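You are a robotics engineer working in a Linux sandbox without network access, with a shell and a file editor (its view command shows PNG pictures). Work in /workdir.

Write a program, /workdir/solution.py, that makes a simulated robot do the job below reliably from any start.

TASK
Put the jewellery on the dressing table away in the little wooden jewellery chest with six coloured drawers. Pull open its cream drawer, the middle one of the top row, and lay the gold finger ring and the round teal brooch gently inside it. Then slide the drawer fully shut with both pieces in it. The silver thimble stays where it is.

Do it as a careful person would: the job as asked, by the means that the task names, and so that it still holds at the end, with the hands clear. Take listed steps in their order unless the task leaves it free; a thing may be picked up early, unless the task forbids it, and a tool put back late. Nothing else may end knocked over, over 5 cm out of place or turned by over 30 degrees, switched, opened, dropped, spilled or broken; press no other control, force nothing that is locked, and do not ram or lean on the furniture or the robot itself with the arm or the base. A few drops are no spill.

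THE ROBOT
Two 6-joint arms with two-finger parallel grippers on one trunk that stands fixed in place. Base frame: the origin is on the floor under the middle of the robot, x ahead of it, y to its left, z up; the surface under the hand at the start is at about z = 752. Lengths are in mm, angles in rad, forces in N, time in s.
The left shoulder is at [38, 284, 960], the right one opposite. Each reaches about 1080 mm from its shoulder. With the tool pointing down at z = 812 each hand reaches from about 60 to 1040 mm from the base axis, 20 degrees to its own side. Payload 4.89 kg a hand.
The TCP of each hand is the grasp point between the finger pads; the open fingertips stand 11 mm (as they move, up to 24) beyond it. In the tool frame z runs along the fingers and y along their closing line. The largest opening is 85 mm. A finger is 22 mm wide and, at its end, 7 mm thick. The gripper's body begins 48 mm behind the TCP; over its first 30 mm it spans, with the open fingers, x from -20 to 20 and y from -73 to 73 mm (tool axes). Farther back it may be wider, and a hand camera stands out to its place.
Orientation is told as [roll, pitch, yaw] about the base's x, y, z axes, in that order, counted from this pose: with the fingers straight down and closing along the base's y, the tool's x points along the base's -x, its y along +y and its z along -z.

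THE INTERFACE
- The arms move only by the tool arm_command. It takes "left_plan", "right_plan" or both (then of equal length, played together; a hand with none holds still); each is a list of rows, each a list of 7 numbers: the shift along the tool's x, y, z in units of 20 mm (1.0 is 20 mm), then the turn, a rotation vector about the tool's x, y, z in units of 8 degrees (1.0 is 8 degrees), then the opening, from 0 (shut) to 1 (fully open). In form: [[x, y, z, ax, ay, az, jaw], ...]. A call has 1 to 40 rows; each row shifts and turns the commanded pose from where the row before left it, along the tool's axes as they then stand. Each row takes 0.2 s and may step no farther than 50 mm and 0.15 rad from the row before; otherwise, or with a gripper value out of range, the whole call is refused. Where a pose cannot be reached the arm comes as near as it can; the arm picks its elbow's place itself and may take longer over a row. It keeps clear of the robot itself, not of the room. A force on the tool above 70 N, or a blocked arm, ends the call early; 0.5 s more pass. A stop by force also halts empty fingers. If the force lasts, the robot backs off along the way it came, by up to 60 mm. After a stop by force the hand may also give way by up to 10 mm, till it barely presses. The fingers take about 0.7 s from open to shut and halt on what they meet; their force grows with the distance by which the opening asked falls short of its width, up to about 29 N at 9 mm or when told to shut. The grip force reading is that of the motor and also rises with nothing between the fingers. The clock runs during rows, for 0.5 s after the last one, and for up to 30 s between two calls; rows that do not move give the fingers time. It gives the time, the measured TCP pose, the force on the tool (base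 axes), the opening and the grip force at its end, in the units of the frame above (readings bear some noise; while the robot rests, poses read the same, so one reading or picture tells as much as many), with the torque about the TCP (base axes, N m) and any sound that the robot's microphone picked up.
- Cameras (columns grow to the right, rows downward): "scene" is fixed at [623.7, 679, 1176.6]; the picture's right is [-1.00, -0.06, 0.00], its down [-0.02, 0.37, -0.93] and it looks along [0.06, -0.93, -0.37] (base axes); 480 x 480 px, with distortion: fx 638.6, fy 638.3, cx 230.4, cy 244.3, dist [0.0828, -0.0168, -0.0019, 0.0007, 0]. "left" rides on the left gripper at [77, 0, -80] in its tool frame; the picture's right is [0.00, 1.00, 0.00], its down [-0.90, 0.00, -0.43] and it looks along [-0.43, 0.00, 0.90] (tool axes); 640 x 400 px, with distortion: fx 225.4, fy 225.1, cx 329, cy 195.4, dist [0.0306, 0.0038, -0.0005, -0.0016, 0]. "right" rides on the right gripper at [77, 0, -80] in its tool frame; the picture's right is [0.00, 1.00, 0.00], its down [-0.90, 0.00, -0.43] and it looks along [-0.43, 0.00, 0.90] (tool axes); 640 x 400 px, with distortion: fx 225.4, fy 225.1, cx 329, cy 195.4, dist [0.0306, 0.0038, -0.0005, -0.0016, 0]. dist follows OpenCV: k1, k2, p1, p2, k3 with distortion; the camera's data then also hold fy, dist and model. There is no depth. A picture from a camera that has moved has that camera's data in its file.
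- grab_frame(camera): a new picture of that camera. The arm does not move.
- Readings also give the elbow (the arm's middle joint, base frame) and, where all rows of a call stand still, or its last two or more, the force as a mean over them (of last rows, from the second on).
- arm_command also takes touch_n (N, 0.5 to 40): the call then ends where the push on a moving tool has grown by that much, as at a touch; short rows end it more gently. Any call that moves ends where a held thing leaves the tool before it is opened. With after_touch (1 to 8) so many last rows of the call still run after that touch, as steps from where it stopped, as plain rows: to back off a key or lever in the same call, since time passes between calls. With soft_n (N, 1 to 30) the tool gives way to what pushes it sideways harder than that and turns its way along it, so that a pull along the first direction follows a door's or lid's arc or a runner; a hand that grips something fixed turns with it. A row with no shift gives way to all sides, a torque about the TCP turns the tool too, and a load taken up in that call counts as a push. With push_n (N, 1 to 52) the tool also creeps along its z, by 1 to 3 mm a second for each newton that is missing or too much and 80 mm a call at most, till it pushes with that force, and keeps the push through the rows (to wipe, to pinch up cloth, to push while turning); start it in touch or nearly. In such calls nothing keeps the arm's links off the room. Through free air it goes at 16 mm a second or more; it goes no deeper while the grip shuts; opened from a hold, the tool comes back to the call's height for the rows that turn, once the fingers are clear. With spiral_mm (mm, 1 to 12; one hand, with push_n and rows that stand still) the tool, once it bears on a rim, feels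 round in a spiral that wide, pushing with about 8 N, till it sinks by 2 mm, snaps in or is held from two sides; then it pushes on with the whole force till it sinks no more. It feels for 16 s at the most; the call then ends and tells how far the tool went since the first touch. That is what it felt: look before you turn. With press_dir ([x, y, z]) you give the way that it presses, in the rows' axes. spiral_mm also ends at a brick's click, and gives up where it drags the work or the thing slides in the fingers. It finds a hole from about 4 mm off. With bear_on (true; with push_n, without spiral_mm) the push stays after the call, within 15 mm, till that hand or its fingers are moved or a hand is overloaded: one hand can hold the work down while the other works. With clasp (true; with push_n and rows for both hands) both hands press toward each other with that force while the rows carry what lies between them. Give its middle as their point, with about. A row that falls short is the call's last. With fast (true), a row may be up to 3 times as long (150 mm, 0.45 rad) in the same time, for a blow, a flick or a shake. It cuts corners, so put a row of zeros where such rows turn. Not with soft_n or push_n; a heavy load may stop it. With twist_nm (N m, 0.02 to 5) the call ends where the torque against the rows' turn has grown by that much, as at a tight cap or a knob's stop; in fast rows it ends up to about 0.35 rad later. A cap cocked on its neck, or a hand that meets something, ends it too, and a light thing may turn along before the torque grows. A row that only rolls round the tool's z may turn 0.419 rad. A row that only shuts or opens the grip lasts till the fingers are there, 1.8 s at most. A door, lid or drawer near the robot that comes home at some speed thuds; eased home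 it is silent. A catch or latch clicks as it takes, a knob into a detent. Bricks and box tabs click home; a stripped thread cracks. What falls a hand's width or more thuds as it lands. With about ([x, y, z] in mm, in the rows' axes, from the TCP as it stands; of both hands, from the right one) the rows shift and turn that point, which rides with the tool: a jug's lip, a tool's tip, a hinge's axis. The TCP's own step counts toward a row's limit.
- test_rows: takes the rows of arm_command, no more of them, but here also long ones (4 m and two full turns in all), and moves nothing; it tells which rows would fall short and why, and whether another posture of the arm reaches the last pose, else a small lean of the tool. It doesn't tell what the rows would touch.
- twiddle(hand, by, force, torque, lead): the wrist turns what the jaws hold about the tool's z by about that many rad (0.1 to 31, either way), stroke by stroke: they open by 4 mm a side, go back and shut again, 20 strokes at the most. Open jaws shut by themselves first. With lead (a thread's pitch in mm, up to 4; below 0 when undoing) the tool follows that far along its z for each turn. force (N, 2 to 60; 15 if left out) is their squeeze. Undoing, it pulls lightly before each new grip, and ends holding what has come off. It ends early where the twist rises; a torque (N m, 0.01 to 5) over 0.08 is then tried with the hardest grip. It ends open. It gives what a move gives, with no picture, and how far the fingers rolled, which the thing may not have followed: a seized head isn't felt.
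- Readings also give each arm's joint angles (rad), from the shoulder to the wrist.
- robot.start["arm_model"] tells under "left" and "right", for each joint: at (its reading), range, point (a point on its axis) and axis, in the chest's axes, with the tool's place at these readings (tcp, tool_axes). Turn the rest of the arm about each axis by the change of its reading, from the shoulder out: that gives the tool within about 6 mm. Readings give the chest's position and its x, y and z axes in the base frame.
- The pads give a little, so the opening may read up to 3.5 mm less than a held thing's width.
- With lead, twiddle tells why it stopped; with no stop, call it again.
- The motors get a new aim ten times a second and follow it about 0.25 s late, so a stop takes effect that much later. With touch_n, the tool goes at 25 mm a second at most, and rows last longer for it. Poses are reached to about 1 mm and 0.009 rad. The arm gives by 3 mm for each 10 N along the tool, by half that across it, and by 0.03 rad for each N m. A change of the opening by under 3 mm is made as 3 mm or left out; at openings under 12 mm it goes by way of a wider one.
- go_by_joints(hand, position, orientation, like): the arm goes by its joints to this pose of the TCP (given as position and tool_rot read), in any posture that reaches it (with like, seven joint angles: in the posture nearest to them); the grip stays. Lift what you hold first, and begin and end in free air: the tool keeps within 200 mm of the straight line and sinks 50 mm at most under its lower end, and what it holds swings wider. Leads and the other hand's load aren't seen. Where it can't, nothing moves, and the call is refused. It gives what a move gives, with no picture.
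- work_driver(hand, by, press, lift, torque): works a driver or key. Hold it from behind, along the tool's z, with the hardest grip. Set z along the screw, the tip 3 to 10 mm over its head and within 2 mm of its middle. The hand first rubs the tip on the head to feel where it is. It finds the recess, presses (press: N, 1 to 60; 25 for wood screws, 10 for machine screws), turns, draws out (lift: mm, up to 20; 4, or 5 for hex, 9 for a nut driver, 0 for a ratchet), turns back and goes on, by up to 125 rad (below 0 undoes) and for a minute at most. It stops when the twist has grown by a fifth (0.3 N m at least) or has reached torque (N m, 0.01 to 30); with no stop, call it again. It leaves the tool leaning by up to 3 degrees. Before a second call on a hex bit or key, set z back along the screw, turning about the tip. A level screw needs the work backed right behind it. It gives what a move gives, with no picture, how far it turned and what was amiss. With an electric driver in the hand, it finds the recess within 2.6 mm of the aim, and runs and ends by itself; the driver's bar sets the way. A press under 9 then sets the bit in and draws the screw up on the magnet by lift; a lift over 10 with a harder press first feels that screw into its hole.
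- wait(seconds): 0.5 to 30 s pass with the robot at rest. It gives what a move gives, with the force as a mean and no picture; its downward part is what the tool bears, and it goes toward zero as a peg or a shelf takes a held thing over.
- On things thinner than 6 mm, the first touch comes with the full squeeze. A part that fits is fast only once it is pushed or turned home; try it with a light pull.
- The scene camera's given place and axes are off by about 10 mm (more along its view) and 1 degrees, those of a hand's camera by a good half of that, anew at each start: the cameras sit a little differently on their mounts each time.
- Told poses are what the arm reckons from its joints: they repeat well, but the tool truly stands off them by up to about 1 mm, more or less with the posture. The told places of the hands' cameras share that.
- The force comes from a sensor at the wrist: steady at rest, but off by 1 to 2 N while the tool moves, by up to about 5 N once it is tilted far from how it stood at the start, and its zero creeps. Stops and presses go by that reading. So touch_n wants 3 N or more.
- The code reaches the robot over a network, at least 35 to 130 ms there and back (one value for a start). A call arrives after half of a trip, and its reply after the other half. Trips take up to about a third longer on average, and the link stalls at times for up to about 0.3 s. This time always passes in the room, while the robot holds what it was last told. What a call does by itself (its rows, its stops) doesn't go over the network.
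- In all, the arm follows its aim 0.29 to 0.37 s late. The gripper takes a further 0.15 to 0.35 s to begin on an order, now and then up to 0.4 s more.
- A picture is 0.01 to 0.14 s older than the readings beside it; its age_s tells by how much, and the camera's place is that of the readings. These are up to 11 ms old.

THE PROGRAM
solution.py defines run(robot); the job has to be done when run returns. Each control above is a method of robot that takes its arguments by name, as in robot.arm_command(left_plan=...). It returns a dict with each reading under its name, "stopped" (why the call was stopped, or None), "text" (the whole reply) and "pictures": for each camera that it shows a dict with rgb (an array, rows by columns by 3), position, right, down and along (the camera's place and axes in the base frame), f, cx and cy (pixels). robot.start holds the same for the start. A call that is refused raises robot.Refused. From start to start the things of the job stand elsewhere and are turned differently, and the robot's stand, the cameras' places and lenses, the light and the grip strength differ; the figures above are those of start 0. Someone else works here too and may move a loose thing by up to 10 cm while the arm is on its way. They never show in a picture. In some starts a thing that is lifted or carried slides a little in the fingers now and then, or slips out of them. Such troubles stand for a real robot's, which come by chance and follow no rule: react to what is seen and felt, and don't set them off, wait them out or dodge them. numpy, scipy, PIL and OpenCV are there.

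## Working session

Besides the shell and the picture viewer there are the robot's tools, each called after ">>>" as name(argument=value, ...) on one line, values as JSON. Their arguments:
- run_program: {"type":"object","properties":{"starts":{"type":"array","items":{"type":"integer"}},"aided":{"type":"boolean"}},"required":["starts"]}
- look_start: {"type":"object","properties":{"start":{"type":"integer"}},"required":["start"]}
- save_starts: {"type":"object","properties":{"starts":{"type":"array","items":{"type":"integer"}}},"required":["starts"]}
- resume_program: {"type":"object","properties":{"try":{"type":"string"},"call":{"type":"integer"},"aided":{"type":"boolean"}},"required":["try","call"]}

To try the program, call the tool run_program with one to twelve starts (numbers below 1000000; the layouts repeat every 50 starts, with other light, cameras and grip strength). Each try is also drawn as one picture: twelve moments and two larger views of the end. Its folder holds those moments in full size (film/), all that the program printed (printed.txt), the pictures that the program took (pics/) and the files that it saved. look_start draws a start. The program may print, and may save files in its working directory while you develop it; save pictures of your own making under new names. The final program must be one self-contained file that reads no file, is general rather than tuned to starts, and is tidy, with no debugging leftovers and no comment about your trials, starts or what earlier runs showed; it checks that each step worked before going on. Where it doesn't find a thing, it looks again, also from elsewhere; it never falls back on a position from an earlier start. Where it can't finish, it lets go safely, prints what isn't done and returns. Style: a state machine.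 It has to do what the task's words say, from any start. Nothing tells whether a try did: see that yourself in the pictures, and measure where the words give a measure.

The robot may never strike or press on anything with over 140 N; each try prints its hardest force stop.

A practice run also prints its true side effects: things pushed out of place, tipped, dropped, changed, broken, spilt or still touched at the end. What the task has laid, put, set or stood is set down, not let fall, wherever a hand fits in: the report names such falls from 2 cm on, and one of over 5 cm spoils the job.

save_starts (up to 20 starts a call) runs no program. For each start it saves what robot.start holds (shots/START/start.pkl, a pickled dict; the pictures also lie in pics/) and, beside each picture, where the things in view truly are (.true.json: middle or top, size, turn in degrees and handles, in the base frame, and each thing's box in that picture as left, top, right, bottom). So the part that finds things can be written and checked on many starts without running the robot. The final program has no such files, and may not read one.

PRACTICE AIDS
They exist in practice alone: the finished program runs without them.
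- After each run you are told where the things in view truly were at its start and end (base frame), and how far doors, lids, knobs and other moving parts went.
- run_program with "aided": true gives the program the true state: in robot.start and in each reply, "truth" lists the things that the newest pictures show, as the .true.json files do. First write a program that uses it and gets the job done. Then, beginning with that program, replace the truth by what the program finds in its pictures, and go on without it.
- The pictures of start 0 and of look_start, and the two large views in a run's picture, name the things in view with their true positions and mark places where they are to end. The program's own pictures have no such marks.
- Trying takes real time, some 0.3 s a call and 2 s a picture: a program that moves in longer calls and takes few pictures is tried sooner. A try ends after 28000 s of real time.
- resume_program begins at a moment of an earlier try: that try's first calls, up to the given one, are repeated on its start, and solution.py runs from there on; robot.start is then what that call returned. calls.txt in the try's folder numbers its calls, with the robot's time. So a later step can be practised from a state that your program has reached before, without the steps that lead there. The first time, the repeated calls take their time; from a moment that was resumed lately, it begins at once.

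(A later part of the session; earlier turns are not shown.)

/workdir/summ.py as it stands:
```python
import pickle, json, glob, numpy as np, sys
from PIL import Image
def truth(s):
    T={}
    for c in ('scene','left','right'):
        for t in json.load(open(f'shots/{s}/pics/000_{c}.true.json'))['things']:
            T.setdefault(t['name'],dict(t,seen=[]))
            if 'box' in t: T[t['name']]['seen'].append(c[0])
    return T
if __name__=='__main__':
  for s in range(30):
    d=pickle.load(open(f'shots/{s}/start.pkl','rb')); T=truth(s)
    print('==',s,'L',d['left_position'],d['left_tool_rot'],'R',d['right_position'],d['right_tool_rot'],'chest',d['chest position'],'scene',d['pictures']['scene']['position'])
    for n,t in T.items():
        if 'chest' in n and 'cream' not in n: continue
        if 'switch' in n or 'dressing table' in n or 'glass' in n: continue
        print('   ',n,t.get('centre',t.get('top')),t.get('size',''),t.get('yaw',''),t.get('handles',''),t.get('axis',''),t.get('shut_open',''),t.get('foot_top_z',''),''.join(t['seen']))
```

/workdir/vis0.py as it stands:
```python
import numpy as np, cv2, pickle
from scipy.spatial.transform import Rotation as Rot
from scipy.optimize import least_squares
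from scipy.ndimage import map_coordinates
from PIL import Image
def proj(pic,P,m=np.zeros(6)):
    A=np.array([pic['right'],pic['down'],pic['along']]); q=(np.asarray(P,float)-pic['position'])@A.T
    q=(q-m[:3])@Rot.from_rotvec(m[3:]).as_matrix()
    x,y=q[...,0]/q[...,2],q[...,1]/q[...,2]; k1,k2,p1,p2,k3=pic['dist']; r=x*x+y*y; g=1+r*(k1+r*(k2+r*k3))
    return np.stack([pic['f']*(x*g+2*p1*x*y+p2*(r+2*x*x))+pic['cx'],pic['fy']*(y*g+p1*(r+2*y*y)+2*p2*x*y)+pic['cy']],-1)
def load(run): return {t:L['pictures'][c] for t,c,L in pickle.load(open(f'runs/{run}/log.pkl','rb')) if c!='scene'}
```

View /workdir/m.png

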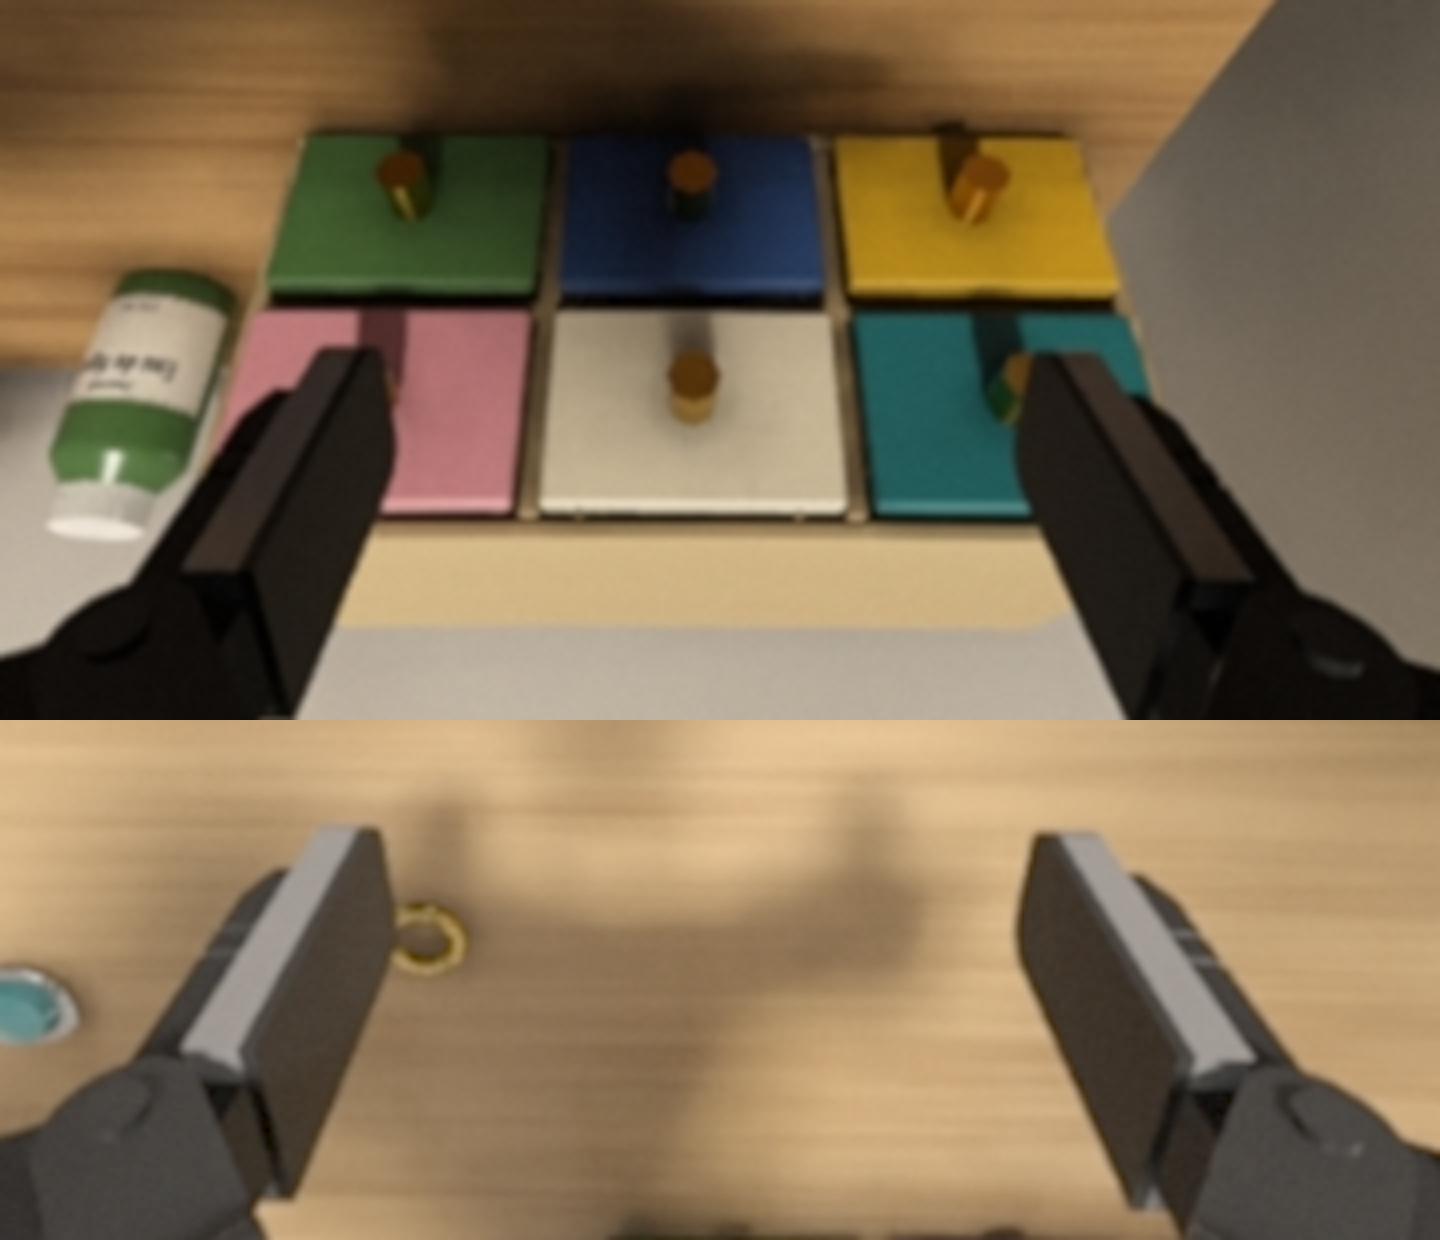

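```bash
cd /workdir; cat > fit0.py <<'E'
from vis0 import *
import itertools
HUE={'teal':(183,16,.35),'pink':(347,17,.18),'yellow':(47,7,.62),'blue':(220,17,.35),'green':(112,32,.25)}
CELL={'teal':(1,1),'pink':(-1,1),'yellow':(1,0),'blue':(0,0),'green':(-1,0)}
MR=np.array([[0,1,0],[-.9030,0,-.4297],[-.4297,0,.9030]]); MP=np.array([77,0,-80.])
def toolpose(p):
    A=np.array([p['right'],p['down'],p['along']]); R=A.T@MR
    return p['position']-R@MP,R
def masks(p):
    im=cv2.GaussianBlur(p['rgb'],(0,0),.7).astype(np.float32)/255; h,s,v=cv2.split(cv2.cvtColor(im,cv2.COLOR_RGB2HSV))
    M={n:((abs((h-c+180)%360-180)<t)&(s>sm)&(v>.08)).astype(np.float32) for n,(c,t,sm) in HUE.items()}
    M['finger']=((v<.2)|(s<.2)&(v<.5)).astype(np.float32)
    return im,M
def outline(eye,n=8):
    # unit box -1..1, eye side signs
    out=[]
    for ax in range(3):
        i,j=[k for k in range(3) if k!=ax]
        for si,sj in itertools.product((-1,1),repeat=2):
            if (eye[i]*si>1)!=(eye[j]*sj>1):
                for t in np.linspace(-.8,.8,n):
                    q=np.zeros(3); q[ax]=t;q[i]=si;q[j]=sj; out.append((q,ax))
    return out
def find(im,M,uv,nrm,R):
    t=np.arange(-R-2,R+2.01,.5); xy=uv+t[:,None]*nrm
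    if xy.min()<1 or xy[:,0].max()>638 or xy[:,1].max()>398: return None
    m=map_coordinates(M,xy.T[::-1],order=1); c=np.cumsum(m-.5); i=c.argmax()
    if i<4 or i>len(t)-5: return None
    col=np.stack([map_coordinates(im[...,k],xy.T[::-1],order=1) for k in range(3)],1)
    g=np.linalg.norm(np.gradient(col,axis=0),axis=1); w=g[i-4:i+4]; j=i-4+w.argmax()
    lo,hi=max(j-3,0),j+4; w=np.maximum(g[lo:hi]-.5*g[j],0)
    if g[j]<.012: return None
    return uv+nrm*(t[lo:hi]@w/w.sum())
def fit(V,K,yaw,free=True,fingers=False,verbose=True):
    Rk=Rot.from_rotvec([0,0,yaw]).as_matrix(); pre={t:masks(p) for t,p in V.items()}
    # mount6, front a, thick, halfw, halfh, zc ; finger: halfx, tip z, inner y
    x=np.r_[np.zeros(6),12,7,39,27,848,11,11,42.5]; x0=x.copy()
    def box(x,n):
        c,r=CELL[n]; return np.array([x[6]+x[7]/2,85*c,x[10]-62*(1-r)]),np.array([x[7]/2,x[8],x[9]])
    def pts(x,t,n,q):
        if n=='finger':
            p,R=toolpose(V[t]); return p+np.c_[q[:,0]*x[11],q[:,1]*x[13]+q[:,3],x[12]+q[:,2]]@R.T
        c,h=box(x,n); return K+(c+q*h)@Rk.T
    for R in (14,8,5,3,3):
        obs=[]
        for t,p in V.items():
            for n in CELL:
                c,h=box(x,n); o=outline(((p['position']-K)@Rk-c)/h); q=np.array([a for a,_ in o]); dq=np.eye(3)[[a for _,a in o]]*.01
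                uv=proj(p,pts(x,t,n,q),x[:6]); tg=proj(p,pts(x,t,n,q+dq),x[:6])-uv; nr=tg[:,::-1]*[1,-1]; nr/=np.linalg.norm(nr,axis=1)[:,None]
                nr*=np.sign(((uv-uv.mean(0))*nr).sum(1))[:,None]
                f=[find(pre[t][0],pre[t][1][n],u,m,R) for u,m in zip(uv,nr)]; ok=np.array([e is not None for e in f])
                if ok.sum()>3: obs.append((t,n,q[ok],nr[ok],np.array([e for e in f if e is not None])))
            if fingers and R<10:
                q=[];dq=[]
                for s in (-1,1):
                    for u in np.linspace(-.7,.7,4): q.append([u,s,0,0]); dq.append([.01,0,0,0])
                    for u in np.linspace(-4,-34,6): q.append([-1,s,u,0]); dq.append([0,0,.1,0])
                    for u in (2.5,4.5): q.append([1,s,0,s*u]); dq.append([0,0,0,.1])
                q=np.array(q);dq=np.array(dq)
                uv=proj(p,pts(x,t,'finger',q),x[:6]); tg=proj(p,pts(x,t,'finger',q+dq),x[:6])-uv; nr=tg[:,::-1]*[1,-1]; nr/=np.linalg.norm(nr,axis=1)[:,None]
                cen=proj(p,pts(x,t,'finger',np.c_[q[:,0]*0,q[:,1],q[:,0]*0-15,q[:,1]*3]),x[:6]); nr*=np.sign(((uv-cen)*nr).sum(1))[:,None]
                f=[find(pre[t][0],pre[t][1]['finger'],u,m,R) for u,m in zip(uv,nr)]; ok=np.array([e is not None for e in f])
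                if ok.sum()>3: obs.append((t,'finger',q[ok],nr[ok],np.array([e for e in f if e is not None])))
        def res(x,split=False):
            r=[((proj(V[t],pts(x,t,n,q),x[:6])-e)*nr).sum(1) for t,n,q,nr,e in obs]
            return r if split else np.r_[np.concatenate(r),(x-x0)/np.r_[[10]*3,[.02]*3,[3 if R<10 else .1]*8]]
        x=least_squares(res,x,loss='cauchy',f_scale=max(.6,R/6),x_scale=np.r_[1,1,1,.005,.005,.005,[1]*8]).x
    r=res(x,True)
    if verbose:
        for t in V: print(t,' '.join('%s %d %.2f'%(o[1][0],len(e),np.median(abs(e))) for o,e in zip(obs,r) if o[0]==t))
    print(np.round(x[:3],2),np.round(np.degrees(x[3:6]),2),np.round(x[6:],2))
    return x
if __name__=='__main__':
    V=load('004_start23'); V={t:p for t,p in V.items() if t[0]!='w'}
    x=fit(V,np.array([773,120,0.]),0,fingers=True); np.save('m23.npy',x[:6])
    V=load('003_start1'); V={t:p for t,p in V.items() if t in('survey','look','w40','pre','at')}
    fit(V,np.array([810,19,0.]),-np.pi/4,verbose=False)
E
python3 fit0.py
```

```text
cal0 t 13 0.27 p 6 0.05 y 29 0.55 b 34 0.30 g 19 0.80 f 24 0.07
cal1 t 29 0.78 p 21 0.51 y 35 0.43 b 44 0.85 g 18 0.79 f 21 0.11
cal2 t 23 0.63 p 18 0.49 y 12 0.18 b 20 0.47 g 27 0.73 f 18 0.09
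cal3 t 29 0.37 p 32 0.22 y 41 0.36 b 41 0.43 g 45 0.31 f 24 0.10
cal4 t 44 0.56 p 29 0.32 y 43 0.36 b 45 0.95 g 31 0.39 f 19 0.05
cal5 t 25 0.67 p 13 0.45 y 40 0.17 b 38 0.24 g 35 0.39 f 20 0.16
cal6 t 20 0.59 y 21 0.35 b 23 1.69 g 8 0.73 f 21 0.13
open0 t 20 2.81 p 9 0.26 y 24 0.20 g 22 0.39 f 21 0.17
open1 t 38 0.23 p 22 0.11 y 19 0.36 g 4 0.51 f 24 0.13
open2 t 27 0.26 p 34 0.43 y 11 0.47 g 10 0.59 f 22 0.06
open3 t 23 0.31 p 23 0.20 y 4 0.50 f 21 0.12
open4 t 26 0.54 p 7 0.45 g 21 0.96 f 23 0.10
[-3.1  -2.01 -5.61] [-0.96 -0.38 -0.3 ] [ 10.13   5.95  37.81  26.17 847.07   9.47  11.58  42.4 ]
[-4.81  2.05 -4.07] [0.24 0.56 0.23] [ 11.31   5.56  37.78  26.48 850.    11.    11.    42.5 ]
```

```bash
cd /workdir; cat > ov.py <<'E'
from fit0 import *
V=load('004_start23'); m=np.load('m23.npy'); K=np.array([773,120,0.]); out=[]
for t in ('cal1','cal4','cal6','cal3'):
    p=V[t]; S=4; c=proj(p,K+[12,0,815],m); x0=int(np.clip(c[0]-125,0,390)); y0=int(np.clip(c[1]-80,0,240))
    im=cv2.resize(p['rgb'][y0:y0+160,x0:x0+250],None,fx=S,fy=S,interpolation=cv2.INTER_CUBIC)
    for col in (-1,0,1):
        for r in (0,1):
            cc=np.array([13.1,85*col,847.07-62*(1-r)]); h=np.array([3,37.8,26.2])
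            for q,_ in outline((p['position']-K-cc)/h,12):
                u=(proj(p,K+cc+q*h,m)-[x0,y0]+.5)*S-.5; cv2.circle(im,tuple(np.round(u).astype(int)),1,(255,255,255),-1)
    out.append(im)
Image.fromarray(np.vstack([np.hstack(out[:2]),np.hstack(out[2:])])).save('m.png')
E
python3 ov.py
```

```text
(no output)
```

View /workdir/m.png

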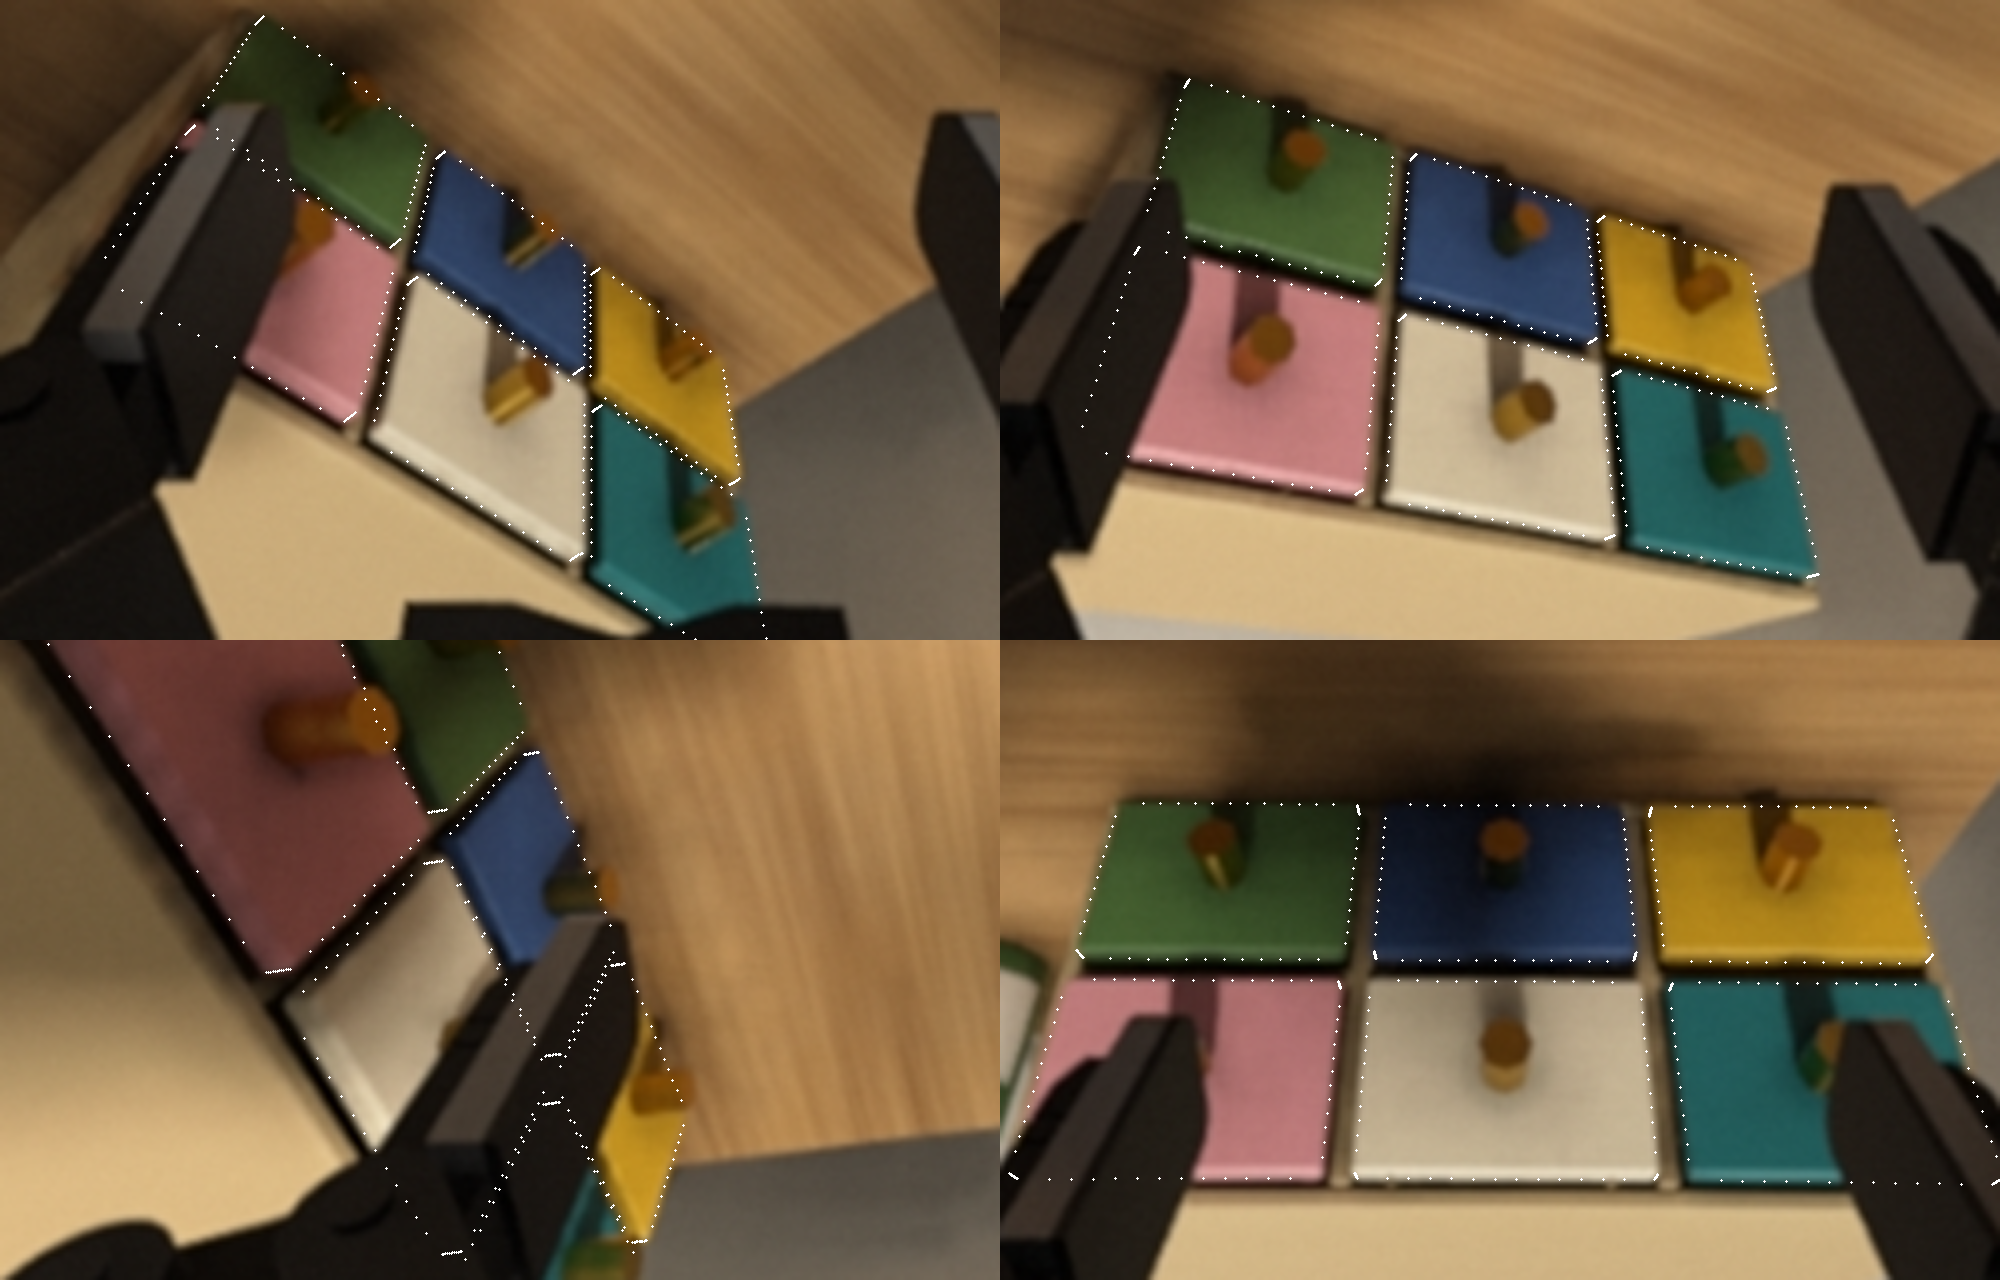

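```bash
cd /workdir; python3 - <<'E'
from fit0 import *
np.set_printoptions(suppress=True,precision=2,linewidth=150)
for t,c,L in pickle.load(open('runs/004_start23/log.pkl','rb'))[:9]:
    p=L['pictures'][c]; P,R=toolpose(p); R2=Rot.from_euler('xyz',L['right_tool_rot']).as_matrix()@np.diag([-1,1,-1])
    print(t,P-L['right_position'],np.degrees(Rot.from_matrix(R2.T@R).as_rotvec()),p['age_s'])
from summ import truth
m=np.zeros(6); rows=[]
for name in ('finger ring','brooch','thimble'):
    ims=[]
    for s in range(30):
        d=pickle.load(open(f'shots/{s}/start.pkl','rb'))['pictures']; c=np.array(truth(s)[name]['centre'])
        p=d['right']; g=np.arange(-30,30,.5); P=c+np.stack([*np.meshgrid(g,g),np.zeros((120,120))],-1)
        uv=proj(p,P).astype(np.float32); ims.append(cv2.remap(p['rgb'],uv[...,0],uv[...,1],cv2.INTER_CUBIC))
    rows+= [np.hstack(ims[:15]),np.hstack(ims[15:])]
Image.fromarray(np.vstack(rows)).save('m.png')
E
```

```text
Traceback (most recent call last):
  File "<stdin>", line 4, in <module>
KeyError: 'right_tool_rot'
```

View /workdir/m.png

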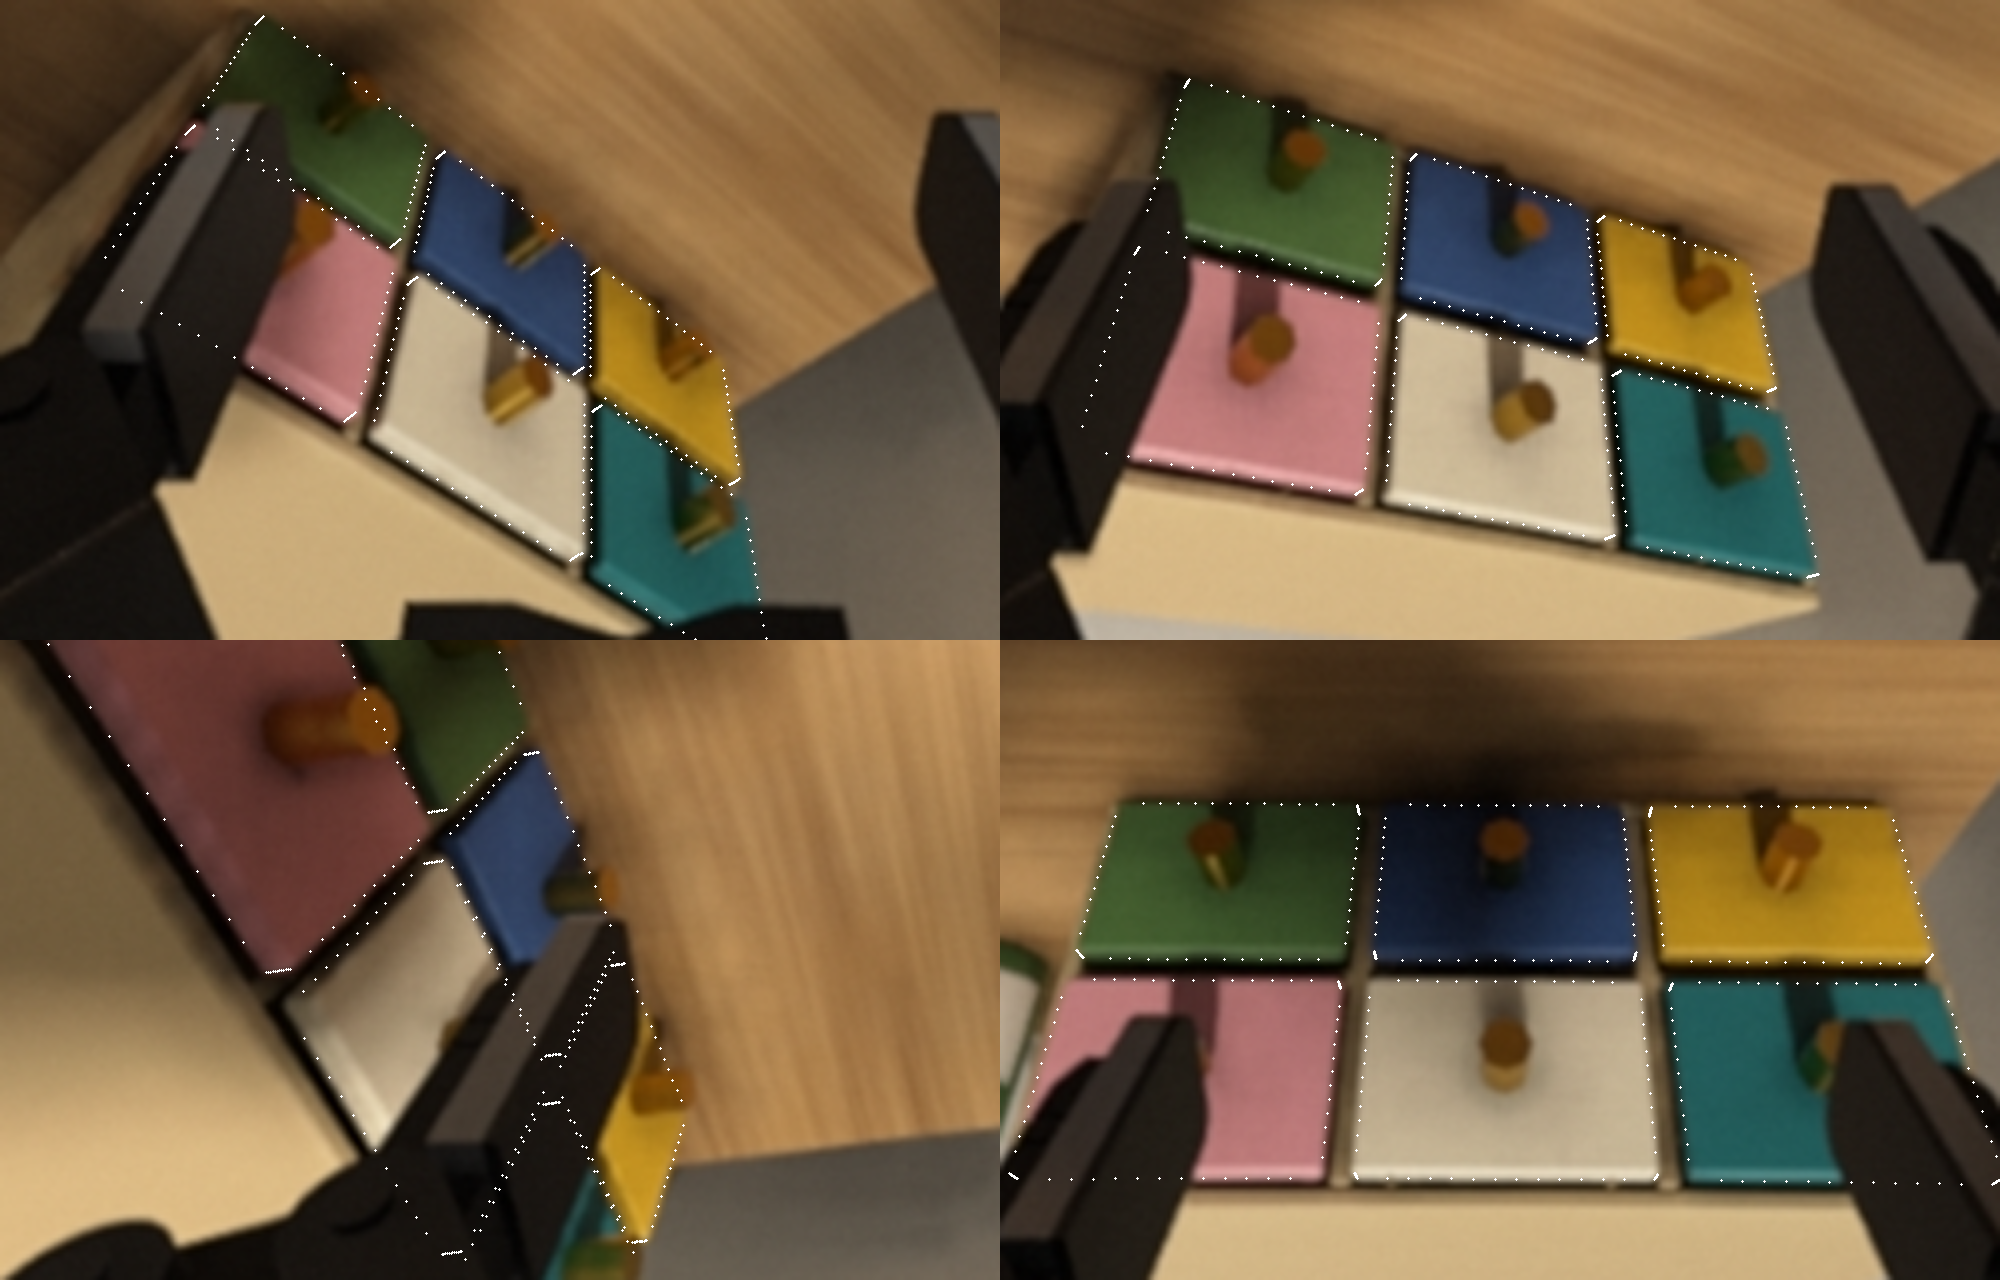

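```bash
cd /workdir; python3 - <<'E'
from fit0 import *
np.set_printoptions(suppress=True,precision=2,linewidth=150)
L=pickle.load(open('runs/004_start23/log.pkl','rb'))[0][2]; print(L.keys(),L['text'][:200])
for s in range(6):
    L=pickle.load(open(f'shots/{s}/start.pkl','rb'))
    p=L['pictures']['left']; P,R=toolpose(p); R2=Rot.from_euler('xyz',L['left_tool_rot']).as_matrix()@np.diag([-1,1,-1])
    print(s,P-L['left_position'],np.degrees(Rot.from_matrix(R2.T@R).as_rotvec()),p['age_s'])
from summ import truth
m=np.zeros(6); rows=[]
for name in ('finger ring','brooch'):
    ims=[]
    for s in range(30):
        d=pickle.load(open(f'shots/{s}/start.pkl','rb'))['pictures']; c=np.array(truth(s)[name]['centre'])
        p=d['right']; g=np.arange(-30,30,.6); P=c+np.stack([*np.meshgrid(g,g),np.zeros((100,100))],-1)
        uv=proj(p,P).astype(np.float32); ims.append(cv2.remap(p['rgb'],uv[...,0],uv[...,1],cv2.INTER_CUBIC))
    rows+= [np.hstack(ims[:15]),np.hstack(ims[15:])]
Image.fromarray(np.vstack(rows)).save('m3.png')
E
```

```text
dict_keys(['stopped', 'text', 'taken', 'truth', 'pictures']) taken
0 [ 0.09 -0.59 -0.02] [-0.04 -0.02  0.03] 0.062
1 [ 0.06 -0.53 -0.45] [ 0.01 -0.04  0.08] 0.02
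2 [-0.43  0.42 -0.53] [-0.07  0.02 -0.01] 0.045
3 [-0.3   0.14  0.29] [-0.04 -0.03 -0.02] 0.053
4 [ 0.03 -0.4  -0.18] [-0.06 -0.17 -0.07] 0.038
5 [-0.14  0.22 -0.15] [-0.01 -0.12  0.06] 0.027
```

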